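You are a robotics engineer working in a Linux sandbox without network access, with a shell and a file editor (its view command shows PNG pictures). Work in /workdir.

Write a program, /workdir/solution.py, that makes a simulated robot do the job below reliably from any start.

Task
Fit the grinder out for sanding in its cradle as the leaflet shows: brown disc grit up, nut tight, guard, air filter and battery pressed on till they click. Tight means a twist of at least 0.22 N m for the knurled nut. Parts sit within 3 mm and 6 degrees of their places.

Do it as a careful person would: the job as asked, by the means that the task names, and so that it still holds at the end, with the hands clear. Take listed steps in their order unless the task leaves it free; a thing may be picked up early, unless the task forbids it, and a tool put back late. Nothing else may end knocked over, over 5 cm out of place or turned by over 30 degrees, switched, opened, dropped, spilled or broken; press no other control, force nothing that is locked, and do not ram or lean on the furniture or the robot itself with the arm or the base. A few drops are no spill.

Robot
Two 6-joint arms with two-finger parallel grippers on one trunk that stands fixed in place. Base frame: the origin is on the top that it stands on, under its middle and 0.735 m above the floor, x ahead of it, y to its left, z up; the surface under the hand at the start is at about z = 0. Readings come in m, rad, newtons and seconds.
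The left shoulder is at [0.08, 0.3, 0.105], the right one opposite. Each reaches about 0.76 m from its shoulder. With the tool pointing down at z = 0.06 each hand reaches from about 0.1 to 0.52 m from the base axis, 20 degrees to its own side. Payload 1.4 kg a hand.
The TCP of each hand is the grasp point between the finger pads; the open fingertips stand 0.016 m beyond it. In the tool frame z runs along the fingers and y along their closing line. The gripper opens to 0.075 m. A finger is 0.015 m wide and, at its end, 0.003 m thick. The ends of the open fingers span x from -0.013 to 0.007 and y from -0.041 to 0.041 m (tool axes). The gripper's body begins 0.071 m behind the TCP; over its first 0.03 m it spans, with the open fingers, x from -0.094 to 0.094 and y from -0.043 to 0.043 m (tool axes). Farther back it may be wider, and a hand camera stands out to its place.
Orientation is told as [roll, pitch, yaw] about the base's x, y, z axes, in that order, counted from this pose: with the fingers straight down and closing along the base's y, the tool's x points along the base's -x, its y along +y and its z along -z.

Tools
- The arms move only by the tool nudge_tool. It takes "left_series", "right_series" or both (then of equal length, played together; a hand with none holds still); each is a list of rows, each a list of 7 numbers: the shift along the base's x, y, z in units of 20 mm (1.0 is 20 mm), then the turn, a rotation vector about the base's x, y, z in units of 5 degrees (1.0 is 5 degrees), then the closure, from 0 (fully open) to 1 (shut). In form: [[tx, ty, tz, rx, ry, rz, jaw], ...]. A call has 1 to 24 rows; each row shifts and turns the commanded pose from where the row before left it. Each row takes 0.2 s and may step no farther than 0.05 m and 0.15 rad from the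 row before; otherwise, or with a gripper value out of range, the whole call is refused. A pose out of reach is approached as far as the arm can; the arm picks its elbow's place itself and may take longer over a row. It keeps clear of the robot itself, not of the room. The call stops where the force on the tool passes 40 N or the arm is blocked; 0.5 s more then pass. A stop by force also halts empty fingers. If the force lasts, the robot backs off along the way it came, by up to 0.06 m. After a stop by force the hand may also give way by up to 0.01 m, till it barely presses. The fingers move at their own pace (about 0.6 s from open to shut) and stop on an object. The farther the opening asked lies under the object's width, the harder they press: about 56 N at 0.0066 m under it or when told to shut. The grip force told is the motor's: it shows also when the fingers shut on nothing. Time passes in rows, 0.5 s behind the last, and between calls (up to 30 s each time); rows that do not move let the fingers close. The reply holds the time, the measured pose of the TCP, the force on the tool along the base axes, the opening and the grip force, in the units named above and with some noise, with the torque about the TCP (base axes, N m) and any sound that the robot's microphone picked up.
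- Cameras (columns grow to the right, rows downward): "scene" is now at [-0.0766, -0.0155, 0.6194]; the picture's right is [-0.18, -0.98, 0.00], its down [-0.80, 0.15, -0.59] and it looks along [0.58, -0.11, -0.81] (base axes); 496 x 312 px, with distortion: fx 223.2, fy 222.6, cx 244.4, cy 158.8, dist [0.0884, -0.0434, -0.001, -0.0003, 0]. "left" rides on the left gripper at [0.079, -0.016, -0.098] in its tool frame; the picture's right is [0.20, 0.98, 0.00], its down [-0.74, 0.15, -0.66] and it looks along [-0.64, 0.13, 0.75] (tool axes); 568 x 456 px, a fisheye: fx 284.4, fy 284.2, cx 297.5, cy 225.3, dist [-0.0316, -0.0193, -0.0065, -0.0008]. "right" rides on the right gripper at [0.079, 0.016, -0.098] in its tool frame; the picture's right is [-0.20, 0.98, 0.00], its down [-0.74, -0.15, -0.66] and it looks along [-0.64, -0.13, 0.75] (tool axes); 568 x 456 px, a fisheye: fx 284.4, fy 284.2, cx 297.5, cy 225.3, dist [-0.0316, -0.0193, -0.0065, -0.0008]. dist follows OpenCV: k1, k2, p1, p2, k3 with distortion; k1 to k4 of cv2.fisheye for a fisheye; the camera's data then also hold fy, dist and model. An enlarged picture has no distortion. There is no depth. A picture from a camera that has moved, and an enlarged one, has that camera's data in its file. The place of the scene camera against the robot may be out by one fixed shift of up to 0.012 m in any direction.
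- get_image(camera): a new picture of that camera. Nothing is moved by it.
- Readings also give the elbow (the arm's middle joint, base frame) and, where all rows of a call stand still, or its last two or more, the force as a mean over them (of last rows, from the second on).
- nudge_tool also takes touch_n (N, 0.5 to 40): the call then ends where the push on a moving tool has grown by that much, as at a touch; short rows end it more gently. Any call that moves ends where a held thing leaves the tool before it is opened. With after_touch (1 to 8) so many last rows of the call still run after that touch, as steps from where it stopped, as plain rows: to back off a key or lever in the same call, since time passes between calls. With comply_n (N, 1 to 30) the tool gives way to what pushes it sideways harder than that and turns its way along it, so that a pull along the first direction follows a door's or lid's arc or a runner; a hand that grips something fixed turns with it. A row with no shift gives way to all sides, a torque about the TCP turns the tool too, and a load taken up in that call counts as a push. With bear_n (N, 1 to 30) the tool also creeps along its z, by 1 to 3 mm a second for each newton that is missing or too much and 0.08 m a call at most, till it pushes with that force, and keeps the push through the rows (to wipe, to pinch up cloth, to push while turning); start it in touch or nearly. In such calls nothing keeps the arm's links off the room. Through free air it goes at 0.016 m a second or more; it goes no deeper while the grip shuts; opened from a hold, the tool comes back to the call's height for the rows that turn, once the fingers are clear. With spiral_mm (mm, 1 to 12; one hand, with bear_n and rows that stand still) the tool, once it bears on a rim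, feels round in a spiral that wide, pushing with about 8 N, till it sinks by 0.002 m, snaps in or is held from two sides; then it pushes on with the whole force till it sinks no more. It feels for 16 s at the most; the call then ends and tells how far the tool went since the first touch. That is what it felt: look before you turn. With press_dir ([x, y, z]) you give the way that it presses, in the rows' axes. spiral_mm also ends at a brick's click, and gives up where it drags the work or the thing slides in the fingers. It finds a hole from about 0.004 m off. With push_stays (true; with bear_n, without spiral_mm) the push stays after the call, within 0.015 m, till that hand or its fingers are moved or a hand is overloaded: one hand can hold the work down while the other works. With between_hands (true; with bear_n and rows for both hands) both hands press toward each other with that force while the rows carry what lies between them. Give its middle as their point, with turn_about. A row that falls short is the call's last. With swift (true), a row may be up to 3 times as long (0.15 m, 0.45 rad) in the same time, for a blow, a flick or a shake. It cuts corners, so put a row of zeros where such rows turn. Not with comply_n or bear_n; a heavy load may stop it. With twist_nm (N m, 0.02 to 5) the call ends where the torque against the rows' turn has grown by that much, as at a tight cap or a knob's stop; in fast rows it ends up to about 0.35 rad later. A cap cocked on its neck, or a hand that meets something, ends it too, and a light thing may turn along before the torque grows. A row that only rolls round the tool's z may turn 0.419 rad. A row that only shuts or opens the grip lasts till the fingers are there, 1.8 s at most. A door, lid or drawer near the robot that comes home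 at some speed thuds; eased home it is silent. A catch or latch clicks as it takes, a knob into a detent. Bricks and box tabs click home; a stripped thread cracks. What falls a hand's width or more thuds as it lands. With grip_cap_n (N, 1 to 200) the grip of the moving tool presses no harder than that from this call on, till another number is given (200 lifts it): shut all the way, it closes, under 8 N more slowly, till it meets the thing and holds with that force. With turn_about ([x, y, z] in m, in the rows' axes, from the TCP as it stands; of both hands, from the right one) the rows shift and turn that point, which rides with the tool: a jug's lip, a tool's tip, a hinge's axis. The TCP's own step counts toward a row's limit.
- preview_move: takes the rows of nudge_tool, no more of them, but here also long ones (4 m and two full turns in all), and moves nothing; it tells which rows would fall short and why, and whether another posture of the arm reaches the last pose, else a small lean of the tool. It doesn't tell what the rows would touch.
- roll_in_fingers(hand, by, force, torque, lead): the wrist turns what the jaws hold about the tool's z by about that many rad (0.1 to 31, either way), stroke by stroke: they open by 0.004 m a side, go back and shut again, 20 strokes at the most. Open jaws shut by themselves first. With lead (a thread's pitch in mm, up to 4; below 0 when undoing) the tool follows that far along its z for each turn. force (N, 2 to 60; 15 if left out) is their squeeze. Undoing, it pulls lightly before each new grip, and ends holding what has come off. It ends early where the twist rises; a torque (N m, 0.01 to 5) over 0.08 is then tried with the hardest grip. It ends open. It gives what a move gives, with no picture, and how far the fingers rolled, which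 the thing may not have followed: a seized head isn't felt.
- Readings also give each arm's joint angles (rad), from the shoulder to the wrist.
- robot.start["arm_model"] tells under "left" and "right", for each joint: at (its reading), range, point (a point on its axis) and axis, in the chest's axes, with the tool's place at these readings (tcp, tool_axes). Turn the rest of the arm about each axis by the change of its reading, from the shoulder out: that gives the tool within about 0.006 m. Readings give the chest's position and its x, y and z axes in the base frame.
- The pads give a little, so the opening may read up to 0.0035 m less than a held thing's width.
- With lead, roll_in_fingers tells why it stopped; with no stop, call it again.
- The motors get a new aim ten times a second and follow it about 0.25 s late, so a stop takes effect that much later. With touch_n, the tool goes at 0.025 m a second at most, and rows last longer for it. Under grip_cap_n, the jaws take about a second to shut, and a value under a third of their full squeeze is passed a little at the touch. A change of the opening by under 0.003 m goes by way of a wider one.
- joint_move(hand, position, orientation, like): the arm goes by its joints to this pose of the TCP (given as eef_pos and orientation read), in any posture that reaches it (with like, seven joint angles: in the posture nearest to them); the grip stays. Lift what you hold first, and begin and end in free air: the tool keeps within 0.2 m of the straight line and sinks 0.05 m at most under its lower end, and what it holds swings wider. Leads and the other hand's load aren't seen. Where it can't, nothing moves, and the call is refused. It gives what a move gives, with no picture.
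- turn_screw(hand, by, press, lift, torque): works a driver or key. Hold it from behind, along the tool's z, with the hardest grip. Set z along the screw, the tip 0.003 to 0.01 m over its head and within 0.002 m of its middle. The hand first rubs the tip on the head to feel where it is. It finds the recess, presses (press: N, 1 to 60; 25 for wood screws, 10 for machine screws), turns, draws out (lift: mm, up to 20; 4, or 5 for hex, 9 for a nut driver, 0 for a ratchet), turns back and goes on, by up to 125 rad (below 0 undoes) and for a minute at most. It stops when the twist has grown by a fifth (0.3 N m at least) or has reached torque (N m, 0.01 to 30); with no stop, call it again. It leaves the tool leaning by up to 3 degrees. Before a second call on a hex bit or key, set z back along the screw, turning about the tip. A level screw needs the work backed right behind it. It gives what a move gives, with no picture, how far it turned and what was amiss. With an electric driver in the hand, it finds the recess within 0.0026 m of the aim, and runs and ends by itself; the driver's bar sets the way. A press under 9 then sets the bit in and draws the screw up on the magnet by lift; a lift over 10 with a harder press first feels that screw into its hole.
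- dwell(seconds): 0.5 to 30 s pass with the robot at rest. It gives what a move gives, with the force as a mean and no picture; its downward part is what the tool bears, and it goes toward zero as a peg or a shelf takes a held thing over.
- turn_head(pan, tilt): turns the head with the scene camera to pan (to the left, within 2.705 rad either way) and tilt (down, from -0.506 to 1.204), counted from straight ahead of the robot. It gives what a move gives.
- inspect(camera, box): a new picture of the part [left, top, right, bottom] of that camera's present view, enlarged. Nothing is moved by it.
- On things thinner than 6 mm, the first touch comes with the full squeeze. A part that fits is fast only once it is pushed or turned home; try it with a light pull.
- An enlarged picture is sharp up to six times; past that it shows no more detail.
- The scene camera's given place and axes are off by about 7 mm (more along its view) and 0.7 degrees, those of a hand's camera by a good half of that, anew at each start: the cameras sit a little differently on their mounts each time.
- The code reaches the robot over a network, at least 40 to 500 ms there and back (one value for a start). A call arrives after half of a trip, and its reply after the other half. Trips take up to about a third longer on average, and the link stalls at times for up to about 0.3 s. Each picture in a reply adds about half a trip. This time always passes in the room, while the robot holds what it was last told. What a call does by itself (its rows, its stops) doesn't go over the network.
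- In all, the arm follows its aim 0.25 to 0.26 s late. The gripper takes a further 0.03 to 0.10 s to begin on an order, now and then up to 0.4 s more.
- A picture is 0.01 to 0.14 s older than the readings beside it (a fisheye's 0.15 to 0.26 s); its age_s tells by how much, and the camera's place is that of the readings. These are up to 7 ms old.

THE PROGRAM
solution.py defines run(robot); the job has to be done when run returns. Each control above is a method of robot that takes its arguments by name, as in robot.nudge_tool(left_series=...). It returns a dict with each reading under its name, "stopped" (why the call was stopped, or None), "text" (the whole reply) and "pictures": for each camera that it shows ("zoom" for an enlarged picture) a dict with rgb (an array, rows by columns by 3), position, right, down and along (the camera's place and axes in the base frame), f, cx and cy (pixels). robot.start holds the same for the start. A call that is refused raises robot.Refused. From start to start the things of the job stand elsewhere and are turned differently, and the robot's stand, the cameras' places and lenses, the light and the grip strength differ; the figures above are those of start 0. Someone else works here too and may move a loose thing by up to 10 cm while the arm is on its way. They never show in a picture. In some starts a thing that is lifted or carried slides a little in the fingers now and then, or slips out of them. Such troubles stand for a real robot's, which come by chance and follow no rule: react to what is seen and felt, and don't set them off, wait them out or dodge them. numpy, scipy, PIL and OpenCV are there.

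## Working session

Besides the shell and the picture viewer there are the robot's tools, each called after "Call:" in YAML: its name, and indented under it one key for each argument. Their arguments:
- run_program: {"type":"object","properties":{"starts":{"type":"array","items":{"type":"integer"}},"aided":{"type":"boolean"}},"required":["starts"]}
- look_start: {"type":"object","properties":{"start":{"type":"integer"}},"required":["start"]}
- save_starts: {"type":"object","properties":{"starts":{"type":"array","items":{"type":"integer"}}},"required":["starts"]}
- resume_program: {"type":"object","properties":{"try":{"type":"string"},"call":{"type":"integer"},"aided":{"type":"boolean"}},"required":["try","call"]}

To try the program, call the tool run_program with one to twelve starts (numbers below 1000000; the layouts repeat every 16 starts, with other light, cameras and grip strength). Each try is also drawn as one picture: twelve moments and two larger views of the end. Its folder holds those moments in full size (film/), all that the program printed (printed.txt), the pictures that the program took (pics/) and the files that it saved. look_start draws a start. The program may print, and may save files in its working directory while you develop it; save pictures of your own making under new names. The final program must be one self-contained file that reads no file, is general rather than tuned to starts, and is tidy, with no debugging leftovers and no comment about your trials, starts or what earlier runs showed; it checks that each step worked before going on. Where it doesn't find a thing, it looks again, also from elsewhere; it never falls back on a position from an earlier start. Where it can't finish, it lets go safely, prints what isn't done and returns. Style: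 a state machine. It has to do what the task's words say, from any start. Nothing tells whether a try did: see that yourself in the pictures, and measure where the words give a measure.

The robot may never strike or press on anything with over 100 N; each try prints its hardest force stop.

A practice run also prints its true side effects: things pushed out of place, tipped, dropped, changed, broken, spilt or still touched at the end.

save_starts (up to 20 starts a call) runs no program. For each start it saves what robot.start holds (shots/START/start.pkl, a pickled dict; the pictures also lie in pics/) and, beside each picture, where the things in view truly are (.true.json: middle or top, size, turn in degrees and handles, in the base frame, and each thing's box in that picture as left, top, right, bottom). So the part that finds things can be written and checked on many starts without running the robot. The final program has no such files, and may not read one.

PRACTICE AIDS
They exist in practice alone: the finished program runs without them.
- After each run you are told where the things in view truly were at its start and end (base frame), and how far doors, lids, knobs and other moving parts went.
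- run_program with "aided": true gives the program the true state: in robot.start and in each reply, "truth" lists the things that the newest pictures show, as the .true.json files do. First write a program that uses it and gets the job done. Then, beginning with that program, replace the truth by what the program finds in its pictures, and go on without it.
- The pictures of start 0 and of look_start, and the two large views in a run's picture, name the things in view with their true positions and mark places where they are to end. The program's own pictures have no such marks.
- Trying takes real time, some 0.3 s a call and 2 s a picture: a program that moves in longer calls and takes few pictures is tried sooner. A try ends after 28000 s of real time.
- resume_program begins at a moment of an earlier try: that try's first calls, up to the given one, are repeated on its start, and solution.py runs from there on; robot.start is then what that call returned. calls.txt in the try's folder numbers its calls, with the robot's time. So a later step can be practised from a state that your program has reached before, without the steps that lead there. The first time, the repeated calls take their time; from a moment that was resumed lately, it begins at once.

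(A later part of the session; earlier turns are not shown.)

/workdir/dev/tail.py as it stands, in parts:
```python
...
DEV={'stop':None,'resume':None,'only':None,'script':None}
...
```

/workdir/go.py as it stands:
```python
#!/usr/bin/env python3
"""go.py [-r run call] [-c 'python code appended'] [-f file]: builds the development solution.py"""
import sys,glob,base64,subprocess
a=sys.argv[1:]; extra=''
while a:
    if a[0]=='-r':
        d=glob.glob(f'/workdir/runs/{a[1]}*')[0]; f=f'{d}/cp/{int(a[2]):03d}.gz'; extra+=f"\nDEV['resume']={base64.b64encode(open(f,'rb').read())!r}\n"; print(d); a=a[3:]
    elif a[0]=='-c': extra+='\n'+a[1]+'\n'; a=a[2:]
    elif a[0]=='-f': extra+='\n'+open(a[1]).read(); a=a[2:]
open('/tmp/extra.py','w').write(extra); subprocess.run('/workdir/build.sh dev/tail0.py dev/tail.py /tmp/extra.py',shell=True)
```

```bash
cd /workdir; cat src/00_geometry.py src/10_kinematics.py src/50_planner.py; cat dev/tail0.py dev/tail.py
```

```text
"""Fits a cordless grinder out for sanding: guard, flange, pad, disc, nut, air filter, battery.

Edge models of the parts are laid on the camera pictures; a Kalman filter turns these fits into the poses of
the parts and the errors of arms and cameras. A state machine (class Job) fetches and fits one part after another.
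"""
import copy
from contextlib import suppress
from dataclasses import dataclass, replace
from functools import lru_cache
from itertools import product

import cv2
import numpy as np
from scipy.spatial import ConvexHull
from scipy.spatial.transform import Rotation

# ---------------------------------------------------------------------------------------------------------------------
# Geometry. A pose is a 4 x 4 matrix, a twist a shift followed by a rotation vector.
# ---------------------------------------------------------------------------------------------------------------------

MM = 0.001
DEG = np.pi / 180
EX, EY, EZ = np.eye(3)
norm = np.linalg.norm


def unit(v):
    v = np.asarray(v, float)
    return v / (norm(v, axis=-1, keepdims=True) + 1e-12)


def wrap(angle):
    return (angle + np.pi) % (2 * np.pi) - np.pi


def shift(x=0.0, y=0.0, z=0.0):
    T = np.eye(4)
    T[:3, 3] = x, y, z
    return T


def turn(axis, angle):
    """The turn about the x, y or z axis (0, 1, 2); an array of angles gives an array of poses."""
    i, j = (axis + 1) % 3, (axis + 2) % 3
    T = np.zeros(np.shape(angle) + (4, 4))
    T[..., 3, 3] = T[..., axis, axis] = 1
    T[..., i, i] = T[..., j, j] = np.cos(angle)
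    T[..., j, i] = np.sin(angle)
    T[..., i, j] = -np.sin(angle)
    return T


def pose(position, rotation):
    T = shift(*position)
    T[:3, :3] = rotation
    return T


def inverse(T):
    return pose(-T[:3, :3].T @ T[:3, 3], T[:3, :3].T)


def carry(T, X):
    """The points X as moved by the pose, or by each of the poses, T."""
    return X @ np.swapaxes(T[..., :3, :3], -1, -2) + T[..., None, :3, 3]


def from_twist(x):
    return pose(x[:3], Rotation.from_rotvec(x[3:]).as_matrix())


def to_twist(T):
    return np.r_[T[:3, 3], Rotation.from_matrix(T[:3, :3]).as_rotvec()]


def adjoint(T):
    R = T[:3, :3]
    return np.block([[R, np.cross(T[:3, 3], R.T).T], [np.zeros((3, 3)), R]])


def between(A, B, share):
    """The pose that lies this share of the straight way from A to B."""
    return A @ from_twist(share * to_twist(inverse(A) @ B))


def yaw_of(T):
    return np.arctan2(T[1, 0], T[0, 0])


def lean_of(T):
    return np.arccos(np.clip(T[2, 2], -1, 1))


def circle(count, first=0.0, last=360.0):
    """Level unit vectors, evenly spread between two angles in degrees."""
    a = (first + (np.arange(count) + 0.5) / count * (last - first)) * DEG
    return np.stack([np.cos(a), np.sin(a), 0 * a], 1)


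# ---------------------------------------------------------------------------------------------------------------------
# The arms' kinematics
# ---------------------------------------------------------------------------------------------------------------------

SIDES = {"left": 1.0, "right": -1.0}
JOINT_LOW = np.array([-2.58309, -1.53589, 0.03491, -1.53589, 0.03491, -2.05949])
JOINT_HIGH = np.array([3.01942, 2.05949, 3.05433, 1.53589, 3.10669, 2.05949])
SHOULDER, UPPER_ARM, FOREARM, WRIST = 0.02, 0.264, (0.245, 0.06), 0.074
ROLL_TO_TOOL = shift(0.1663, 0, -0.044) @ turn(1, np.pi / 2)
FINGERS_DOWN = np.diag([-1.0, 1.0, -1.0, 1.0])
FULL_GAP = 0.075


def base_of(side):
    return np.array([0.06, 0.3 * SIDES[side], 0.105])


def link_frames(side, q):
    """The frames of the six links and of the tool, for one set of joint angles or an array of sets."""
    s, q = SIDES[side], np.moveaxis(np.asarray(q), -1, 0)
    steps = (shift(*base_of(side)) @ turn(2, -s * q[0]), shift(x=SHOULDER) @ turn(1, q[1]),
             shift(z=UPPER_ARM) @ turn(1, q[2] - np.pi / 2), shift(x=FOREARM[0], z=FOREARM[1]) @ turn(1, q[3]),
             shift(x=WRIST) @ turn(2, s * (q[4] - np.pi / 2)), turn(0, -s * q[5]), ROLL_TO_TOOL)
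    frames = [steps[0]]
    for step in steps[1:]:
        frames.append(frames[-1] @ step)
    return frames


def tool_pose(side, q):
    return link_frames(side, q)[-1]


def joint_twists(side, q):
    """Each joint's twist about the base frame's origin, as columns."""
    s = SIDES[side]
    columns = []
    for frame, axis in zip(link_frames(side, q), (-s * EZ, EY, EY, EY, s * EZ, -s * EX)):
        axis = frame[:3, :3] @ axis
        columns.append(np.r_[np.cross(frame[:3, 3], axis), axis])
    return np.array(columns).T


def joint_angles(side, T):
    """The joint angles for one tool pose or an array of them, elbow up; NaN where it is out of reach."""
    s, F = SIDES[side], T @ inverse(ROLL_TO_TOOL)
    w = F[..., :3, 3] - base_of(side)
    swing = np.arctan2(w[..., 1], w[..., 0])
    G = turn(2, -swing) @ F
    bend = np.arcsin(np.clip(G[..., 1, 0], -1, 1))
    pitch = wrap(np.arctan2(-G[..., 2, 0], G[..., 0, 0]) - np.pi / 2) + np.pi / 2
    H = turn(2, -bend) @ turn(1, -pitch) @ G
    out = np.hypot(w[..., 0], w[..., 1]) - SHOULDER - WRIST * np.cos(pitch)
    up = w[..., 2] + WRIST * np.sin(pitch)
    forearm = np.hypot(*FOREARM)
    cosine = (out ** 2 + up ** 2 - UPPER_ARM ** 2 - forearm ** 2) / (2 * UPPER_ARM * forearm)
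    elbow = np.arccos(np.where(np.abs(cosine) <= 1, cosine, np.nan))
    q2 = np.arctan2(out, up) - np.arctan2(forearm * np.sin(elbow), UPPER_ARM + forearm * np.cos(elbow))
    q3 = elbow + np.arctan2(FOREARM[1], FOREARM[0])
    return np.stack([-s * swing, q2, q3, pitch + np.pi / 2 - q2 - q3, s * bend + np.pi / 2,
                     -s * np.arctan2(H[..., 2, 1], H[..., 1, 1])], -1)


def joint_room(q):
    """How far the joints are from their limits and the arm from being stretched out; below zero if out of reach."""
    room = np.minimum(q - JOINT_LOW, JOINT_HIGH - q).min(-1)
    return np.nan_to_num(np.minimum(room, (q[..., 2] - 0.4) / 2), nan=-1.0)


def pointing(heading, tilt, roll=0.0):
    """The tool's turn with its fingers tilted from straight down toward a heading."""
    return turn(2, heading) @ turn(1, -tilt) @ FINGERS_DOWN @ turn(2, roll)


def tool_reading(reply, side):
    turned = Rotation.from_euler("xyz", reply[side + "_orientation"]).as_matrix()
    return pose(reply[side + "_eef_pos"], turned) @ FINGERS_DOWN


# ---------------------------------------------------------------------------------------------------------------------
# Clearance and routes. Joint angles here are the true ones.
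# ---------------------------------------------------------------------------------------------------------------------

PARK = np.array([-0.5, -0.1, 1.1, 1.2, np.pi / 2, 0.0])
JOINT_REACH = np.array([0.5, 0.5, 0.45, 0.25, 0.2, 0.12])
ROUTE_CLEARANCE, AMPLE_CLEARANCE = 0.025, 0.018
CRUISING_HEIGHT = 0.14
FINGER_WEIGHT = 2.5
LEAST_ROOM, AMPLE_ROOM = 0.07, 0.2


def bounds_shape():
    """The far end and the sides of the bench, which the arms keep out of."""
    s = Shape()
    s.block((615, -900, 0), (900, 900, 200))
    s.block((730, -900, 0), (900, 900, 900))
    for side in (-1, 1):
        s.block((-300, side * 790, 0), (900, side * 900, 900))
    return s.finish()


FIXTURES = [(pillar_shape(62, 700), np.eye(4)), (bounds_shape(), np.eye(4)),
            *((arm_foot_shape(), shift(*base_of(side)[:2])) for side in SIDES)]


def other(side):
    return "left" if side == "right" else "right"


def dense(points, step=0.008):
    """The joint path through these points, cut so fine that no part of the arm goes much more than a step."""
    path = [points[0]]
        count = max(1, int(np.ceil(norm((b - a) * JOINT_REACH) / step)))
        path += list(np.linspace(a, b, count + 1)[1:])


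def near_as_can(side, T):
    """The joint angles for a tool pose, drawn in where it is too far and tilted outward where it is too high."""
    outward, steps = unit((T[:3, 3] - base_of(side)) * (1, 1, 0)), np.array(sorted(lattice(range(20), range(16)), key=sum))
    poses = np.tile(T, (len(steps), 1, 1))
    poses[:, :3, 3] -= 0.006 * steps[:, :1] * outward
    poses[:, :3, :3] = Rotation.from_rotvec(3 * DEG * steps[:, 1:] * np.cross(outward, EZ)).as_matrix() @ T[:3, :3]
    Q, low, high = joint_angles(side, poses), JOINT_LOW + LEAST_ROOM + 0.02, JOINT_HIGH - LEAST_ROOM - 0.02
    return np.clip(Q[np.argmax((Q[:, 2] > 0.56) & (Q[:, 3] < high[3]))], low, high)


def ball_gaps(centres, radii, balls):
    return (norm(centres[:, :, None] - balls[..., None, :, :3], axis=-1) - radii[:, None] - balls[..., None, :, 3]).min((1, 2))


class Planner:
    def __init__(self, world):
        self.world = world

    def obstacles(self, but=()):
        """The things that do not ride in a hand."""
        world = self.world
        return FIXTURES + [(shape, world.pose(name)) for name, shape in world.shapes.items()
                           if name not in but and world.parent[name] not in SIDES]

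    def load(self, side):
        """The points of what this hand holds, in the tool frame."""
        held = [carry(self.world.value[name], shape.skin) for name, shape in self.world.shapes.items()
                if self.world.parent[name] == side]
        return np.vstack(held) if held else None

    @staticmethod
    def distance(X, radii, obstacles, close=False):
        """The least distance of each set of balls. In close work, that of the fingers counts several times."""
        fine = close & (radii == 0)
        distance = X[..., 2] + 0.01 * fine
        for shape, T in obstacles:
            near = norm(X - carry(T, shape.middle[None]), axis=-1) < shape.reach + radii + ROUTE_CLEARANCE
            matters = np.broadcast_to(radii + ROUTE_CLEARANCE, near.shape)[near]
            distance[near] = np.minimum(distance[near], shape.distance(carry(inverse(T), X[near]), matters))
        return ((distance - radii) * np.where(fine, FINGER_WEIGHT, 1)).min(-1)

    @staticmethod
    def edge_distance(tools, gap, obstacles, wanted):
        """The hand's distance from the things' edges, which may be thin enough to pass between its points."""
        distance, tools = np.ones(len(tools)), tools[wanted]
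        edges = np.vstack([carry(T, shape.P) for shape, T in obstacles])
        edges = edges[norm(edges[:, None] - tools[::20, :3, 3], axis=2).min(1, initial=1) < 0.14]
        X = (edges - tools[:, None, :3, 3]) @ tools[:, :3, :3]
        distance[wanted] = hand_shape(round(gap / MM)).distance(X, AMPLE_CLEARANCE / FINGER_WEIGHT).min(1, initial=1)
        return distance

    def clearance(self, side, Q, gap, obstacles, load=None, close=False):
        """For each set of joint angles, the arm's least distance from everything; -1 where it is out of reach."""
        result = np.full(len(Q), -1.0)
        reached = np.flatnonzero(joint_room(Q) > LEAST_ROOM)
        hand = hand_balls(side, round(gap / MM))
        far_hand = np.r_[carry(self.world.pose(other(side)), np.array([[0, 0, -0.07]]))[0], 0.12]
        far_arm = np.vstack([self.world.arm_balls(other(side)), far_hand])
        for part in np.split(reached, range(300, len(reached), 300)) if len(reached) else ():
            frames = link_frames(side, Q[part])
            groups = {link: carry(frames[link], balls[:, :3]) for link, balls in {**LINK_BALLS, 6: hand}.items()}
            X = np.concatenate([groups[link] for link in (2, 3, 4, 6)], 1)
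            radii = np.concatenate([LINK_BALLS[2], LINK_BALLS[3], LINK_BALLS[4], hand])[:, 3]
            least = np.minimum(self.distance(X, radii, obstacles, close), ball_gaps(X[:, ::2], radii[::2], far_arm))
            own = np.concatenate([np.insert(groups[link], 3, LINK_BALLS[link][:, 3], 2) for link in (1, 2)], 1)
            least = np.minimum(least, ball_gaps(groups[6][:, ::-7], hand[::-7, 3], own) + 0.012)
            if close:
                least = np.minimum(least, FINGER_WEIGHT * self.edge_distance(frames[6], gap, obstacles, least > 0))
            if load is not None:
                least = np.minimum(least, self.distance(carry(frames[6], load), np.zeros(len(load)), obstacles, close))
            result[part] = np.minimum(least, ROUTE_CLEARANCE)
        return result

    def ease(self, side, tools, gaps, obstacles):
        """For each row of tool poses, from 0 (cannot be passed through) to 1 (with room to spare everywhere)."""
        Q = joint_angles(side, tools)
        gaps = np.broadcast_to(gaps, Q.shape[:2])
        ease = np.clip((joint_room(Q).min(1) - LEAST_ROOM) / AMPLE_ROOM, 0, 1)
        for k, gap in product(range(Q.shape[1]), np.unique(gaps)):
            rows = (ease > 0) & (gaps[:, k] == gap)
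            clearance = self.clearance(side, Q[rows, k], gap, obstacles, close=True)
            ease[rows] = np.clip(clearance / AMPLE_CLEARANCE, 0, ease[rows])
        return ease

    def route(self, side, goal, gap):
        """The points of a clear joint path to the goal, or None."""
        if joint_room(goal) <= LEAST_ROOM:
            return None
        start, obstacles, load = self.world.true_joints(side), self.obstacles(), self.load(side)
        start = np.clip(start, JOINT_LOW + LEAST_ROOM + 0.01, JOINT_HIGH - LEAST_ROOM - 0.01)
        ends = np.array([start, goal])
        at_ends = self.clearance(side, ends, gap, obstacles, load)

        def is_clear(points, share):
            path = dense(points, 0.012)
            tips = tool_pose(side, path)[:, :3, 3]
            funnels = tips[[0, -1], 2] + 1.5 * norm(tips[:, None, :2] - tips[[0, -1], :2], axis=2) - 0.015
            if (tips[:, 2] < np.minimum(funnels.min(1), CRUISING_HEIGHT)).any():
                return False
            from_ends = norm((path[:, None] - ends) * JOINT_REACH, axis=2)
            needed = np.minimum((at_ends + 0.15 * from_ends).min(1), ROUTE_CLEARANCE - 0.002)
            needed -= 0.0015 + (1 - share) * np.abs(needed)
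            return all((self.clearance(side, path[k::4], gap, obstacles, load) >= needed[k::4]).all() for k in (2, 0, 1, 3))

        def raised(q, by):
            upright = near_as_can(side, shift(z=by) @ tool_pose(side, q))
            return upright if joint_room(upright) > LEAST_ROOM else q - 2.2 * by * np.eye(6)[1]

        def length(points):
            return norm(np.diff(points, axis=0) * JOINT_REACH, axis=1).sum()

        ups, downs = ([raised(q, by) for by in (0.0, 0.03, 0.06, 0.1, 0.15, 0.2)] for q in ends)
        ways = [[start, up, down, goal] for up, down in product(ups, downs)]
        ways += [[start, up, np.r_[start[0], PARK[1:]], np.r_[goal[0], PARK[1:]], down, goal]
                 for up, down in product(ups[:4], downs[:4])]
        ways += [[start, ups[1], (start + goal + PARK) / 3 + detour, downs[1], goal]
                 for detour in np.random.default_rng(0).normal(0, 0.4, (40, 6))]
        ways = sorted(product(map(np.array, ways), (1, 0.6)), key=lambda way: length(way[0]) - 0.6 * way[1])
        return next((way for way, share in ways if is_clear(way, share)), None)



# ======================================= development harness =======================================
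import pickle, time, os, sys, traceback
np.set_printoptions(precision=1, suppress=True, linewidth=200)
class Logged:
    def __init__(s, robot):
        s._r, s.log, s.start, s.Refused, s.n, s.truth = robot, [], robot.start, robot.Refused, 0, {}
        s._add('start', {}, robot.start)
    def _add(s, name, kw, r):
        d = {k: v for k, v in r.items()}
        d['pictures'] = {c: dict(p) for c, p in r.get('pictures', {}).items()}
        s.log.append((name, kw, d))
        for t in r.get('truth') or []: s.truth[t['name']] = t
    def __getattr__(s, name):
        def call(**kw):
            r = getattr(s._r, name)(**kw); s.n += 1; s._add(name, kw, r)
            return r
        return call
    def save(s):
        pickle.dump(s.log, open('log.pkl', 'wb'))
TN={'guard':'black guard','flange':'steel flange','nut':'knurled nut','pad':'red backing pad','disc':'brown sanding disc','blue disc':'blue sanding disc','filter':'orange air filter','battery':'battery pack','grinder':'cordless grinder'}
DEV={'stop':None,'resume':None,'only':None,'script':None}
_J=[None,None]; _T0=time.time()
def say(*a): print(f"[{_J[1].n:3d} {time.time()-_T0:4.0f}s]",*a,flush=True)
def _overlay(W,pic,name,q):
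    if not hasattr(pic,'im'): pic.im=pic.rgb.copy(); pic.n=_J[1].n; pic.k=0
    T=W.relative(name,pic.camera+' camera')[0]
    u=pic.edges_of(W.shape(name),T,W.hider(W.eye(pic.camera),(name,),pic.camera))[0]
    for p in u: cv2.circle(pic.im,tuple(int(round(v*16)) for v in p),10,(0,255,0) if q>=FAIR_FIT else (255,0,255),-1,cv2.LINE_AA,4)
    pic.k+=1; cv2.putText(pic.im,f"{pic.n} {name} {q:.2f}",(3,13*pic.k),0,0.45,(255,255,0),1)
    os.makedirs('ov',exist_ok=True); cv2.imwrite(f"ov/{pic.n:03d}.jpg",pic.im[...,::-1])
def _wrap_fit(m):
    f0=getattr(World,m)
    def f(W,pic,name,*a,**k):
        if W is not _J[0].world: return f0(W,pic,name,*a,**k)
        c=pic.camera+' camera'; before=W.relative(name,c)[0]; fit=f0(W,pic,name,*a,**k); d=to_twist(inverse(before)@W.relative(name,c)[0])
        say(f"    {m} {pic.camera} {name} q{fit.quality:.2f} n{fit.count} d",d[:3]*1000,d[3:]/DEG); _overlay(W,pic,name,fit.quality)
        return fit
    setattr(World,m,f)
for _m in('observe','track'): _wrap_fit(_m)
def status():
    J,R=_J; o=''
    if J.to_do and J.name in J.world.shapes and 'grinder' in J.world.shapes:
        T,H=J.world.relative(J.name,'grinder'); sd=np.sqrt(np.diag(H@J.world.covariance@H.T))
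        if norm(J.off_seat()[:2])<0.03: o+=f" off {J.off_seat()*1000} sd {sd[:3]*1000} lean {lean_of(T)/DEG:.1f} yaw {yaw_of(T)/DEG:.1f}"
    if J.to_do:
        t=R.truth.get(TN[J.name])
        if t: o+=f" TRUE {np.array(t['centre'])*1000} z{t['foot_top_z'][0]*1000:.0f} tilt {t['tilt']} yaw {t['yaw']}"
    return o+f" gap {J.world.gap[J.side]*1000:.1f} F {np.array(J.arms.reply[J.side+'_force'])}"
def _wrap(cls,m,show):
    f0=getattr(cls,m)
    def f(s,*a,**k):
        r=f0(s,*a,**k); show(s,a,k,r); return r
    f.__name__=m
    setattr(cls,m,f)
_wrap(Job,'look_at_seat',lambda s,a,k,r: say('  seat',status()))
_wrap(Job,'verify',lambda s,a,k,r: say('  verified'))
def _played(s,a,k,r):
    txt=[l for l in s.reply['text'].split('\n') if not l.startswith(('left_','right_','clock','chest','head','left joints','right joints'))]
    if r or txt: say('  PLAY',r,txt)
_wrap(Arms,'play',_played)
def checkpoint(state):
    J,R=_J; W=J.world; os.makedirs('cp',exist_ok=True)
    take=J.take and dict(vars(J.take),grip=vars(J.take.grip))
    d=dict(state=state,world={k:v for k,v in vars(W).items() if k!='shapes'},shapes=list(W.shapes),gr=(W.shapes['grinder'].samples,W.shapes['grinder'].solids) if 'grinder' in W.shapes else None,leaf=W.shapes['leaflet'].high[1]*2000 if 'leaflet' in W.shapes else 0,
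      arms={k:v for k,v in vars(J.arms).items() if k not in('robot','world','reply')},unseen=J.eyes.unseen,lens={c:dict(rgb=np.zeros_like(p.rgb),f=p.focal[0],fy=p.focal[1],cx=p.centre[0],cy=p.centre[1],model=p.model,dist=p.dist) for c,p in J.eyes.lens.items()},
      job={k:v for k,v in vars(J).items() if k not in('world','arms','eyes','planner','chooser','take')},take=take,n=R.n,truth=R.truth)
    import gzip; pickle.dump(d,gzip.open(f'cp/{R.n:03d}.gz','wb'))
def restore(blob):
    import gzip,base64
    J,R=_J; d=pickle.loads(gzip.decompress(base64.b64decode(blob))); W=J.world; W.__dict__.update(d['world'])
    W.shapes={n:KINDS[n].shape if n in KINDS else cradle_shape() if n=='cradle' else leaflet_shape(d['leaf']) if n=='leaflet' else stand_shape() for n in d['shapes']}
    if d.get('gr'): g=Shape(); g.samples,g.solids=d['gr']; W.shapes['grinder']=g.finish()
    J.arms.__dict__.update(d['arms']); J.eyes.unseen=d['unseen']; J.eyes.lens={c:Picture(c,p) for c,p in d['lens'].items()}
    J.__dict__.update(d['job']); R.n=d['n']; R.truth=d['truth']
    if d['take']: J.take=Take(**dict(d['take'],grip=Grip(**d['take']['grip'])))
    return d['state']
def run(robot):
    R=Logged(robot); 
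    if DEV['resume']:
        class A0: start=dict(robot.start)
        if 'left_eef_pos' not in robot.start: R.start=dict({s+k:v for s in SIDES for k,v in(('_eef_pos',[.4,0,.1]),('_orientation',[0,0,0]),('_finger_gap',0.07),('_force',[0,0,0]))},text='')
    J=Job(R); _J[:]=J,R
    if DEV['only']: J.to_do=list(DEV['only'])
    state=getattr(J,restore(DEV['resume'])) if DEV['resume'] else J.survey
    try:
        if DEV['script']: state=DEV['script'](J,state)
        while state:
            checkpoint(state.__name__)
            say('==',state.__name__,J.to_do[:1],J.side,status() if J.to_do else '')
            if DEV['stop'] and DEV['stop'](J,state.__name__): break
            try: state=state()
            except Setback as e: say('SETBACK',e); state=J.recover(e)
    finally: R.save()
_wrap(Job,'is_on_seat',lambda s,a,k,r: say('  on_seat',a,r,status()))
_wrap(Job,'twist',lambda s,a,k,r: say(f"  twist {r:.2f} raw {s.arms.reply[s.side+'_wrist_torque'][2]:.2f} hand",(inverse(s.world.pose('grinder'))@s.world.pose(s.side)@inverse(s.take.grip.tool))[:3,3]*1000,status()))
_wrap(Job,'close_in',lambda s,a,k,r: say('  take',s.side,'direct' if s.take.direct else 'shift',f'{s.take.score:.2f} miss',(inverse(s.take.tool(s.world.pose(s.name)))@s.world.pose(s.side))[:3,3]*1000))
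_wrap(Arms,'settle',lambda s,a,k,r: say('  settle miss',(s.world.pose(a[0])-a[1])[:3,3]*1000))
def _lost(J,s):
    if J.setbacks>=DEV.get("setbacks",99): J.setbacks=MOST_SETBACKS
    J.nf=getattr(J,'nf',0)+1 if s=='take_stock' and J.name not in J.world.shapes else getattr(J,'nf',0) if s=='find' else 0
    return J.nf>3
DEV['stop']=_lost
def _gave(J):
    say('GIVE UP',J.name)
    if J.holder in SIDES or 'skip' not in DEV: return _g0(J)
    J.to_do.pop(0); J.shifts=J.setbacks=0; return J.find if J.to_do else J.finish
_g0=Job.give_up; _gave.__name__='give_up'; Job.give_up=_gave
def _screw(J):
    if J.turns>DEV.get('turns',99): J.let_go(); J.to_do.pop(0); J.shifts=J.setbacks=0; return J.find
    return _s0(J)
_s0=Job.screw; _screw.__name__='screw'; Job.screw=_screw
_wrap(Arms,'renew_aim',lambda s,a,k,r: 'joint_move'==_J[1].log[-1][0] and say('  renewed',_J[1].log[-1][1],s.reply['text'].split('\n')[-1],s.reply[a[0]+'_eef_pos'],s.reply[a[0]+'_orientation']))
```

```bash
cd /workdir; cat src/20_shapes.py
```

```text
# ---------------------------------------------------------------------------------------------------------------------
# Shapes: edges for the cameras, convex solids for occlusion and clearance. The builders' measures are in mm.
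# ---------------------------------------------------------------------------------------------------------------------

CREASE, OUTLINE, MARK, ROUND = range(4)


class Shape:
    """An edge sample holds its place, its direction, the normals of the two faces at it, a radius and a kind."""

    def __init__(self, step=3.0):
        self.step, self.samples, self.solids, self.patches = step, [], [], []

    def _edge(self, P, direction, first, second, radius, kind):
        if second is None:
            second, kind = first, MARK
        columns = (P * MM, unit(direction), unit(first), unit(second), [radius * MM], [kind])
        self.samples.append(np.hstack([np.broadcast_to(c, (len(P), np.shape(c)[-1])) for c in columns]))

    def line(self, A, B, first, second=None, radius=0.0, kind=CREASE):
        A, B = np.array(A, float), np.array(B, float)
        count = max(2, round(norm(B - A) / self.step))
        self._edge(A + (np.arange(count)[:, None] + 0.5) / count * (B - A), B - A, first, second, radius, kind)

    def arc(self, R, z, first, second=None, radius=0.0, kind=CREASE, span=(0, 360), at=(0, 0, 0), axes=np.eye(3)):
        """An arc about the third axis; its faces' normals are given as (outward, along the axis)."""
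        count = round(max(R / self.step, 3) * (span[1] - span[0]) * DEG)
        out, up = circle(count, *span) @ axes, axes[2]
        normals = [n and n[0] * out + n[1] * up for n in (first, second)]
        self._edge(at + R * out + z * up, np.cross(up, out), *normals, radius, kind)

    def rod(self, A, B, R, side=(0, 0, 0)):
        """The two outlines of a cylinder, or the one toward the given side."""
        self.line(A, B, side, side, R, ROUND)
        self.line(B, A, side, side, R, ROUND)

    def solid(self, points):
        self.solids.append(np.array(points, float) * MM)

    def drum(self, *levels, at=(0, 0, 0)):
        """A round solid through the given (radius, height) pairs."""
        self.solid(np.vstack([at + R * circle(16 if R > 10 else 8) + z * EZ for R, z in levels]))

    def block(self, low, high):
        self.solid(list(product(*zip(low, high))))

    def box(self, corner, opposite, radius=0.0, kind=CREASE, skip=()):
        """A block and its edges, but for those of the faces in skip, given as (axis, 0 or 1)."""
        low, high = np.minimum(corner, opposite) * 1.0, np.maximum(corner, opposite) * 1.0
        ends, axes = np.array([low + radius, high - radius]), np.eye(3)
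        for k, a, b in product(range(3), (0, 1), (0, 1)):
            i, j = (k + 1) % 3, (k + 2) % 3
            if (i, a) not in skip and (j, b) not in skip:
                A, B = ends.copy()
                A[i] = B[i] = ends[a, i]
                A[j] = B[j] = ends[b, j]
                self.line(A, B, axes[i] * (2 * a - 1), axes[j] * (2 * b - 1), radius, kind)
        self.block(low + 0.3 * radius, high - 0.3 * radius)

    def patch(self, colour, points):
        """Points at which a picture of the thing shows this colour."""
        self.patches.append((colour, np.array(points, float) * MM))

    def finish(self):
        A = np.vstack(self.samples or [np.zeros((0, 14))])
        self.P, self.direction, self.first, self.second = np.split(A[:, :12], 4, axis=1)
        self.radius, self.kind = A[:, 12:13], A[:, 13]
        faces = [np.unique(ConvexHull(points).equations.round(6), axis=0) for points in self.solids]
        self.planes, self.starts = np.vstack(faces), np.cumsum([0] + [len(f) for f in faces[:-1]])
        corners = np.vstack(self.solids)
        self.low, self.high = corners.min(0), corners.max(0)
        self.middle, self.reach = (self.low + self.high) / 2, norm(self.high - self.low) / 2
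        points = np.vstack([corners, self.P])
        self.skin = points[np.unique((points / 0.008).round(), axis=0, return_index=True)[1]]
        return self

    def with_part(self, part, T):
        """This shape together with another that is fixed on it at pose T."""
        whole, A = Shape(), np.vstack(part.samples)
        A[:, :12] = np.hstack([carry(T, part.P), *(v @ T[:3, :3].T for v in (part.direction, part.first, part.second))])
        whole.samples, whole.solids = [*self.samples, A], self.solids + [carry(T, points) for points in part.solids]
        return whole.finish()

    def contour(self, eye):
        """The edges as seen from the eye: points, outward normals, whether they face it, whether they are outline."""
        sight = unit(self.P - eye)
        a, b = (self.first * sight).sum(1), (self.second * sight).sum(1)
        mean, normal = unit(self.first + self.second), unit(np.cross(self.direction, sight))
        rounded, outward = self.kind == ROUND, (normal * mean).sum(1) >= 0
        outline = rounded | (a * b < 0)
        grazed = unit(normal - sight * self.radius / norm(self.P - eye, axis=1, keepdims=True))
        normal = np.where(rounded[:, None], grazed, np.where(outward[:, None], normal, -normal))
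        facing = np.where(rounded, outward, outline | ((np.maximum(a, b) < -0.12) & (self.kind != OUTLINE)))
        facing &= np.abs((self.direction * sight).sum(1)) < 0.97
        return self.P + self.radius * np.where(outline[:, None], normal, mean), normal, facing, outline

    def hides(self, eye, X, slack=0.002):
        """Which of the points X lie behind this thing as seen from the eye."""
        length, sight = norm(X - eye, axis=1), unit(X - eye)
        hidden = norm(np.cross(sight, self.middle - eye), axis=1) < self.reach
        rate = sight[hidden] @ self.planes[:, :3].T
        rate[np.abs(rate) < 1e-9] = 1e-9
        way = -(self.planes[:, :3] @ eye + self.planes[:, 3]) / rate
        enter = np.maximum.reduceat(np.where(rate < 0, way, -9), self.starts, 1)
        leave = np.minimum.reduceat(np.where(rate > 0, way, 9), self.starts, 1)
        hidden[hidden] = ((enter < leave) & (leave > 0) & (enter < length[hidden, None] - slack)).any(1)
        return hidden

    def distance(self, X, matters):
        """A lower bound of the points' distances from the thing; it is close where they are under matters."""
        distance = np.maximum(self.low - X, X - self.high).max(-1)
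        near = distance < matters
        heights = X[near] @ self.planes[:, :3].T + self.planes[:, 3]
        distance[near] = np.maximum(distance[near], np.maximum.reduceat(heights, self.starts, 1).min(1))
        return distance


def lattice(*values):
    return list(product(*values))


def grinder_shape():
    """Origin under the spindle on the table, x toward the battery, y along the side handle."""
    s = Shape()
    s.rod((0, 0, 125), (0, 0, 161.5), 4.6)
    s.arc(4.4, 163.7, (0, 1))
    s.drum((4.7, 121), (4.7, 164))
    s.arc(8.8, 121.7, (0, 1))
    s.arc(20.1, 119.8, (0, 1), (1, 0), 1.9)
    s.rod((0, 0, 100), (0, 0, 119), 22)
    s.arc(22, 98.6, (0, 1), (1, 0))
    s.drum((22, 98), (22, 121.5))
    head, motor, grip = (33.1, 33.0, 104.9, 16.3), (28.3, 46.8, 102.0, 22.7), (24.4, 49.6, 98.7, 16.0)

    def section(x, half, low, high, r):
        return [(x, side * (half - r + r * np.cos(a)), z + up * r * np.sin(a))
                for side in (-1, 1) for z, up in ((low + r, -1), (high - r, 1)) for a in np.arange(4) * np.pi / 6]

    for x, (half, low, high, r) in ((40.2, head), (115.4, motor)):
        s.line((x, r - half, high), (x, half - r, high), EZ)
        for side, span in ((1, (0, 90)), (-1, (90, 180))):
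            s.line((x, side * half, low + r), (x, side * half, high - r), side * EY)
            s.arc(r, 0, (1, 0), span=span, at=(x, side * (half - r), high - r), axes=np.array([EY, EZ, EX]))
    for (x0, x1, (half, low, high, r)), side in product(((20, 50, head), (75, 115, motor), (132, 180, grip)), (-1, 1)):
        for z, up in ((low + r, -1), (high - r, 1)):
            s.line((x0, side * (half - r), z), (x1, side * (half - r), z), side * EY, up * EZ, r, OUTLINE)
    s.solid(section(-31, 12, 45, 85, 8) + section(-15, *head) + section(52, *head))
    s.solid(section(52, *head) + section(70, *motor))
    s.solid(section(70, *motor) + section(116, *motor))
    s.solid(section(115, *grip) + section(190, *grip))
    s.solid(section(188, *grip) + section(206, 27, 30, 109, 6))
    s.box((205.6, -28.8, 28.3), (215.1, 28.8, 111.4), 1.4)
    for side in (-1, 1):
        s.box((215.1, side * 20.4, 33.3), (223.5, side * 29, 103.5), 0.5)
        s.box((220.4, side * 14.6, 33.3), (223.5, side * 20.4, 103.5), 0.5, skip=[(1, int(side > 0))])
        for x in (136.8 + 5.5 * slot + edge for slot in range(6) for edge in (0, 2.6)):
            s.line((x, side * 24.2, 60), (x, side * 24.2, 84), side * EY)
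    s.box((70.4, -32.9, 67.9), (94.7, -22, 80.7), 1.5)
    s.rod((2, 70, 73.6), (2, 120, 73.6), 14.4)
    s.solid([(2 + 15 * x, y, 73.6 + 15 * z) for x, z, _ in circle(8) for y in (30, 135)])
    s.patch("purple", lattice(range(48, 112, 8), (-14, 0, 14), (88, 96)))
    s.patch("dark", lattice(range(125, 200, 10), (-10, 10), (70, 90)) + lattice([2], range(60, 130, 8), [74]))
    s.patch("grey", lattice((-12, 0, 12, 24), (-14, 0, 14), (80, 98)))
    return s.finish()


def cradle_shape():
    """In the frame of a grinder that lies in its place."""
    s, foot = Shape(4.0), [(2, 0)]
    s.box((-59.4, -60, 0), (235.5, 60, 13.3), 0.3)
    s.box((-47.4, -29.1, 13.3), (-32.3, 29.1, 79.3), 0.3, skip=foot)
    s.box((-33.2, -33.9, 13.3), (11.8, 33.9, 38.3), 0.3, skip=foot)
    for side in (-1, 1):
        s.box((30.8, side * 34.8, 13.3), (56.2, side * 49.6, 83.9), 0.3, skip=foot)
        s.box((196.9, side * 30.5, 13.3), (218.3, side * 45.5, 78.9), 0.3, skip=foot)
        for x in (-47.4, 100.8):
            s.arc(3.6, 15.1, (0, 1), at=(x, side * 48.1, 0))
    return s.finish()


def guard_shape():
    """Origin in the middle of the ring's underside, x toward the shield."""
    s, half = Shape(), (-90, 90)
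    s.arc(23, 14.7, (0, 1), (-1, 0), kind=OUTLINE)
    s.arc(23, 0, (0, -1), (-1, 0), kind=OUTLINE)
    s.arc(27.7, 14.7, (0, 1), (1, 0), kind=OUTLINE, span=(90, 270))
    s.arc(27.7, 0, (0, -1), (1, 0))
    s.rod((0, 0, 1), (0, 0, 13.7), 27.7)
    for R, z, first, second in ((58, 53.4, (0, 1), (1, 0)), (56, 53.4, (0, 1), (-1, 0)),
                                (58, 17.4, (1, -1), (1, 0)), (54.2, 13.6, (0, -1), (1, -1))):
        s.arc(R, z, first, second, kind=OUTLINE, span=half)
    s.rod((0, 0, 17.4), (0, 0, 52.4), 58, EX)
    for side in (-1, 1):
        s.line((0, side * 58, 17.4), (0, side * 58, 53.4), side * EY, -EX, kind=OUTLINE)
        s.line((0, side * 56, 17.4), (0, side * 56, 53.4), -side * EY, -EX, kind=OUTLINE)
        s.line((0, side * 27.7, 14.7), (0, side * 53, 14.7), EZ, -EX, kind=OUTLINE)
        s.line((0, side * 27.7, 13.6), (0, side * 53, 13.6), -EZ, -EX, kind=OUTLINE)
    for radii, heights, first, last, count in (((23.3, 27.7), (0, 14.7), 0, 360, 12), ((27, 55), (13.4, 14.9), *half, 6),
                                               ((56.3, 58), (16, 53.4), *half, 12)):
        angles = np.linspace(first, last, count + 1) * DEG
        for pair in zip(angles, angles[1:]):
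            s.solid([(r * np.cos(a), r * np.sin(a), z) for r, a, z in product(radii, pair, heights)])
    s.box((-35.9, -7.9, 0.8), (-27.3, 7.9, 14.4), 1.0, OUTLINE)
    s.patch("dark", np.vstack([R * circle(12, -80, 80) + z * EZ for R, z in ((57, 45), (57, 25), (40, 14))]))
    s.patch("orange", lattice((-33, -30), (-4, 0, 4), (7, 13)))
    return s.finish()


def flange_shape():
    s = Shape(2.0)
    s.arc(5.9, 7.6, (0, 1), (-1, 1))
    s.arc(18.7, 7.3, (0, 1), (1, 0), 0.3)
    s.arc(18.7, 0.3, (0, -1), (1, 0), 0.3)
    s.rod((0, 0, 0.3), (0, 0, 7.3), 19)
    s.drum((19, 0), (19, 7.6))
    s.patch("grey", np.vstack([R * circle(12) + 7.6 * EZ for R in (9, 15)]))
    return s.finish()


def nut_shape():
    s = Shape(2.0)
    s.arc(5.4, 14, (0, 1), (-1, 0))
    s.arc(18.5, 14, (0, 1), (1, 1))
    s.arc(19.5, 11.5, (1, 1), (1, 0), kind=OUTLINE)
    s.arc(19.5, 2.9, (1, -1), (1, 0), kind=OUTLINE)
    s.arc(16.5, 0, (0, -1), (1, -0.6))
    s.rod((0, 0, 2.9), (0, 0, 11.5), 19.8)
    s.drum((16.3, 0), (19.5, 2.9), (19.5, 11.5), (18.3, 14))
    s.patch("gold", np.vstack([R * circle(12) + z * EZ for R, z in ((9, 14), (15, 14), (16, 6))]))
    return s.finish()


def pad_shape():
    s = Shape()
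    s.arc(5, 18, (0, 1), (-1, 0))
    s.arc(49, 17.2, (0, 1), (1, 0), 0.8, OUTLINE)
    s.arc(49.8, 11.5, (0.2, -1), (1, 0))
    s.rod((0, 0, 11.5), (0, 0, 17), 49.8)
    s.arc(17, 0, (0, -1), (1, -0.3))
    s.arc(18.8, 4.7, (0.2, -1), (1, -0.3))
    s.drum((18.8, 4.7), (50, 11.5), (50, 18))
    s.drum((17, 0), (18.8, 4.7))
    s.patch("red", np.vstack([R * circle(16) + 17 * EZ for R in (20, 44)]))
    return s.finish()


def disc_shape(colour):
    s = Shape()
    s.arc(49.6, 0.5, (0.01, 1), (0.01, -1), 0.5)
    s.drum((50, 0), (50, 1))
    s.patch(colour, np.vstack([R * circle(16) + EZ for R in (20, 44)]))
    return s.finish()


def stand_shape():
    s = Shape()
    s.rod((0, 0, 12), (0, 0, 58), 14.8)
    s.arc(25.1, 6.6, (0, 1), (1, 0), 1.0)
    s.arc(26.1, 0, (0, -1), (1, 0))
    for levels in (((26.1, 0), (26.1, 7.6)), ((15, 0), (15, 60)), ((4, 60), (4, 66))):
        s.drum(*levels)
    return s.finish()


def filter_shape():
    """Origin between its feet, x along the body that it straddles."""
    s = Shape()
    s.box((-20.9, -28.4, 40.4), (20.9, 28.4, 44.1), 1.3, OUTLINE)
    for side in (-1, 1):
        s.box((-20.9, side * 24.6, 0), (20.9, side * 28.4, 40.4), 1.3, OUTLINE, skip=[(2, 1)])
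    s.patch("orange", lattice((-17, -6, 6, 17), (-25, -12, 0, 12, 25), [44]) + lattice((-18, 18), (-27, 27), (8, 25)))
    return s.finish()


def battery_shape():
    """Origin in its underside, x away from the tongue."""
    s = Shape()
    s.box((-16.6, -31.3, 0), (27.5, 31.3, 98.6), 4.8, OUTLINE)
    s.box((-25, -20.3, 5.4), (-21.1, 20.3, 74.6), 0.5, OUTLINE)
    s.box((-21.1, -14.1, 5.4), (-16.6, 14.1, 74.6), 0.5, OUTLINE)
    s.box((-12.7, -12.9, 98.1), (1.1, 12.9, 100.6), 0.6, OUTLINE)
    for side in (-1, 1):
        s.line((19.6, side * 31.3, 6), (19.6, side * 31.3, 90.6), side * EY)
    s.patch("dark", lattice((-11, 22), (-26, 26), (8, 35, 62, 90)) + lattice((8, 16), (-20, 0, 20), [98]))
    s.patch("orange", lattice((-9, -3), (-8, 0, 8), [100]))
    return s.finish()


@lru_cache(maxsize=64)
def hand_shape(gap):
    """In the tool frame, with the fingers this many mm apart."""
    s, outlines = Shape(2.5), ((5.2, 3.1, 16), (6.7, 7.2, -13), (8.5, 19.9, -47.5))
    back = ((-5.8, 0.6, 16), (-19.6, 0.6, 0), (-57.6, 2.3, -48))
    for sign in (-1, 1):
        def at(x, y, z):
            return np.array([x, sign * (gap / 2 + y), z])

        inward, front = -sign * EY, [at(*p) for p in outlines]
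        s.line(at(5.2, 0.6, 15), at(8.1, 0.6, -40), EX, inward, kind=OUTLINE)
        s.line(at(5.2, 0.6, 16), at(*back[0]), EZ, inward, kind=OUTLINE)
        s.line(at(5.2, 1.1, 16), at(5.2, 2.6, 16), EZ, EX, kind=OUTLINE)
        for k, (A, B) in enumerate(zip(front, front[1:])):
            s.line(A, B, EX, sign * np.cross(A - B, EX), kind=OUTLINE)
            s.line(at(*back[k]), at(*back[k + 1]), inward, EZ - 1.2 * EX, kind=OUTLINE)
        s.solid([at(x, y, z) for z, xs, thick in ((16, (-5.8, 5.2), 3.1), (0, (-19.6, 6), 5.4), (-13, (-30, 6.7), 7.2))
                 for x in xs for y in (0.4, thick)])
        s.solid([at(x, y, z) for z, xs, thick in ((-13, (-30, 6.7), 7.2), (-48, (-58, 8.5), 20), (-71, (-80, 9), 23))
                 for x in xs for y in (0.4, thick)])
    s.block((-94, -45, -101), (12, 45, -68))
    return s.finish()


def row_of_balls(A, B, radius, count):
    return [(*p, radius) for p in np.linspace(A, B, count)]


# Balls (x, y, z, radius) that cover the links, by the index of their frames.
LINK_BALLS = {link: np.array(balls) * MM for link, balls in {
    1: row_of_balls((0, 0, 0), (0, 0, 264), 50, 7),
    2: row_of_balls((0, 0, 10), (50, 0, 60), 48, 2) + row_of_balls((90, 0, 60), (215, 0, 60), 40, 5),
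    3: row_of_balls((0, -14, 0), (0, 14, 0), 36, 2) + row_of_balls((35, 0, 45), (74, 0, 65), 42, 2),
    4: row_of_balls((-15, 0, 0), (55, 0, 0), 34, 4),
}.items()}


@lru_cache(maxsize=64)
def hand_balls(side, gap):
    """Points on the fingers and balls that cover the rest of the hand and its camera, in the tool frame."""
    balls = []
    for sign, z in product((-1, 1), (16, 11, 5, -3, -13, -25, -37, -48, -60, -70)):
        front, back, thick = (np.interp(-z, (-16, 0, 13, 48, 71), values) for values in
                              ((5.2, 6, 6.7, 8.5, 9), (-5.8, -19.6, -30, -60, -84), (3.1, 5.4, 7.2, 20, 23)))
        across = np.linspace(back, front, 2 if z > 5 else 3)
        balls += [(x, sign * (gap / 2 + y), z, 0) for x in across for y in (0, thick)]
    balls += [(x, y, -85, 19) for x in (-78, -52, -26, 0) for y in (-30, -10, 10, 30)]
    camera = (87, -17 * SIDES[side], -108)
    balls += row_of_balls((-10, 0, -127), camera, 13, 7) + [(*camera, 24)]
    return np.array(balls) * MM


def pillar_shape(radius, height):
    s = Shape()
    s.drum((radius, 0), (radius, height))
    return s.finish()


def arm_foot_shape():
    s = Shape()
    s.block((-50, -105, 0), (45, 105, 8))
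    s.drum((45, 0), (45, 70))
    return s.finish()


def leaflet_shape(width):
    """Origin in the middle of its foot, x toward its back."""
    s = Shape()
    s.solid([(x, y, z) for x, z in ((0, 0), (0, 15), (85, 275), (200, 275), (200, 0)) for y in (-width / 2, width / 2)])
    return s.finish()
```

```bash
cd /workdir; ./go.py -c "DEV['skip']=1; DEV['setbacks']=4; DEV['turns']=0.3"; cat q.sh p.sh
```

```text
#!/bin/sh
# q.sh RUN from to: compact
/workdir/p.sh $1 ${2:-0} ${3:-9999} 300 | grep -v "track\|observe\|^Setback" | sed -e 's/ F \[.*//' -e "s/\['\([a-z]*\)'\]/\1/" -e 's/np.float64(\(0\.[0-9]\{4\}\)[0-9]*)/\1/' | awk '/== (find|approach|close_in|grasp|lift|align|insert|press|release|verify|screw)/{print $1,$2,$4,$5,$6; next} {print}' | cut -c1-${4:-135}
#!/bin/sh
# p.sh RUN [from to]: short view of a run's prints
f=$(ls -d /workdir/runs/$1* | head -1)/printed.txt
sed -e 's/ sd \[[^]]*\]//' -e 's/  */ /g' -e 's/\[ /[/g' $f | awk -v a=${2:-0} -v b=${3:-99999} '{n=$1; gsub(/\[/,"",n); if (n+0>=a && n+0<=b || n+0==0) print}' | cut -c1-${4:-170}
```

Call:
run_program:
  starts: [1]
  aided: true

```text
start 1: the program ran to its end; ended at 162 s after 70 calls; force stops 0; side effects: none; picture: runs/028_start1/film.png
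truly, at the start (base frame, m): steel flange middle [0.276, 0.173, 0.004], turned 78.0 degrees; red backing pad middle [0.28, 0.24, 0.069], turned -90.0 degrees; brown sanding disc middle [0.42, 0.24, 0.061], turned -90.0 degrees; black guard middle [0.193, -0.317, 0.027], turned -173.0 degrees; knurled nut middle [0.316, -0.274, 0.007], turned 83.0 degrees; orange air filter middle [0.197, -0.071, 0.022], turned 14.0 degrees; battery pack middle [0.512, -0.333, 0.05], turned 126.0 degrees; blue sanding disc middle [0.36, 0.37, 0.061], turned -90.0 degrees; cordless grinder middle [0.411, -0.006, 0.096], turned -90.0 degrees; torch middle [0.67, 0.44, 0.022], turned -102.0 degrees; leaflet middle [0.631, 0.068, 0.133], turned -94.0 degrees; lid middle [0.67, -0.47, 0.153], turned -80.0 degrees; penetrating oil can middle [0.67, -0.47, 0.081], turned -80.0 degrees
truly, at the end (base frame, m): steel flange middle [0.276, 0.173, 0.004], turned 78.0 degrees; red backing pad middle [0.28, 0.24, 0.069], turned -90.0 degrees; brown sanding disc middle [0.42, 0.24, 0.061], turned -90.0 degrees; black guard middle [0.192, -0.331, 0.027], turned -167.0 degrees; knurled nut middle [0.316, -0.274, 0.007], turned 83.0 degrees; orange air filter middle [0.197, -0.071, 0.022], turned 14.0 degrees; battery pack middle [0.512, -0.333, 0.05], turned 126.0 degrees; blue sanding disc middle [0.36, 0.37, 0.061], turned -90.0 degrees; lid middle [0.67, -0.47, 0.153], turned -80.0 degrees; penetrating oil can middle [0.67, -0.47, 0.081], turned -80.0 degrees
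 2.4]
[ 49  115s] SETBACK the fingers missed the guard
Setback: the fingers missed the guard.
[ 49  115s] == take_stock ['guard'] right  TRUE [ 192. -331.   27.] z0 tilt 0 yaw -167.0 gap 0.0 F [1.2 3.9 2.2]
[ 52  121s] == find ['guard'] right  TRUE [ 192. -331.   27.] z0 tilt 0 yaw -167.0 gap 6.1 F [-1.6 -2.8 -4.4]
[ 53  122s]   renewed {'hand': 'right', 'position': [0.1427, -0.333, 0.1111], 'like': [0.049, -0.953, 0.0, 2.395, 1.438, 2.014, 1.047], 'orientation': [0.021, -0.511, -1.063]} head pan, tilt: [0.002, 0.951] [0.1426, -0.3329, 0.111] [0.02, -0.51, -1.063]
[ 57  129s]     observe scene guard q0.85 n183 d [ 1.1 -0.8  0.1] [0.1 0.1 2.4]
[ 57  129s] == approach ['guard'] right  TRUE [ 192. -331.   27.] z0 tilt 0 yaw -167.0 gap 6.1 F [-2.2  3.3 -6.2]
[ 60  138s]     observe right battery q0.78 n145 d [-1.3  0.4 -0.2] [ 0.   0.1 -0. ]
[ 60  138s]     observe right guard q0.81 n199 d [ 0.5 -0.4  0.2] [-0.1  0.  -0.2]
[ 60  138s]     observe right nut q0.76 n125 d [ 0.3 -0.2 -0.3] [-0.   0.1  0.1]
[ 60  138s]     track right guard q0.81 n200 d [ 0.  -0.1  0.1] [-0.   0.  -0.1]
[ 60  138s] == close_in ['guard'] right  TRUE [ 192. -331.   27.] z0 tilt 0 yaw -167.0 gap 24.2 F [ 2.1 -1.2  3.2]
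[ 62  141s]     track right guard q0.82 n193 d [-0.2  0.1  0.3] [-0.   0.1 -0.1]
[ 63  142s]   PLAY None ["right hand out of reach, approached as far as the arm can: row 5 (row 5: the arm would meet the robot's body; short by 0.006 m and 0.017 rad)"]
[ 63  142s]   settle miss [0.  2.4 6.8]
[ 64  143s]   PLAY None ["right hand out of reach, approached as far as the arm can: row 4 (row 4: the arm would meet the robot's body; short by 0.007 m and 0.017 rad)"]
[ 64  143s]   settle miss [0.7 4.4 6.6]
[ 65  145s]   settle miss [1.8 1.4 7.1]
[ 66  148s]   take right direct 0.55 miss [-17.1   2.2 -28. ]
[ 66  148s] == grasp ['guard'] right  TRUE [ 192. -331.   27.] z0 tilt 0 yaw -167.0 gap 24.2 F [-0.9 -0.4  0.8]
[ 67  148s] SETBACK the fingers missed the guard
Setback: the fingers missed the guard.
[ 67  148s] == give_up ['guard'] right  TRUE [ 192. -331.   27.] z0 tilt 0 yaw -167.0 gap 0.1 F [-1.6 -1.1  1.6]
[ 67  148s] GIVE UP guard
[ 68  149s]   renewed {'hand': 'right', 'position': [0.1544, -0.3489, 0.0792], 'like': [-0.188, -0.986, 0.0, 2.541, 1.22, 1.939, 0.808], 'orientation': [0.032, -0.513, -1.075]} head pan, tilt: [0.002, 0.951] [0.1541, -0.3489, 0.0792] [0.032, -0.511, -1.075]
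Not done: guard, steel flange, backing pad, brown disc, knurled nut, air filter, battery.
```

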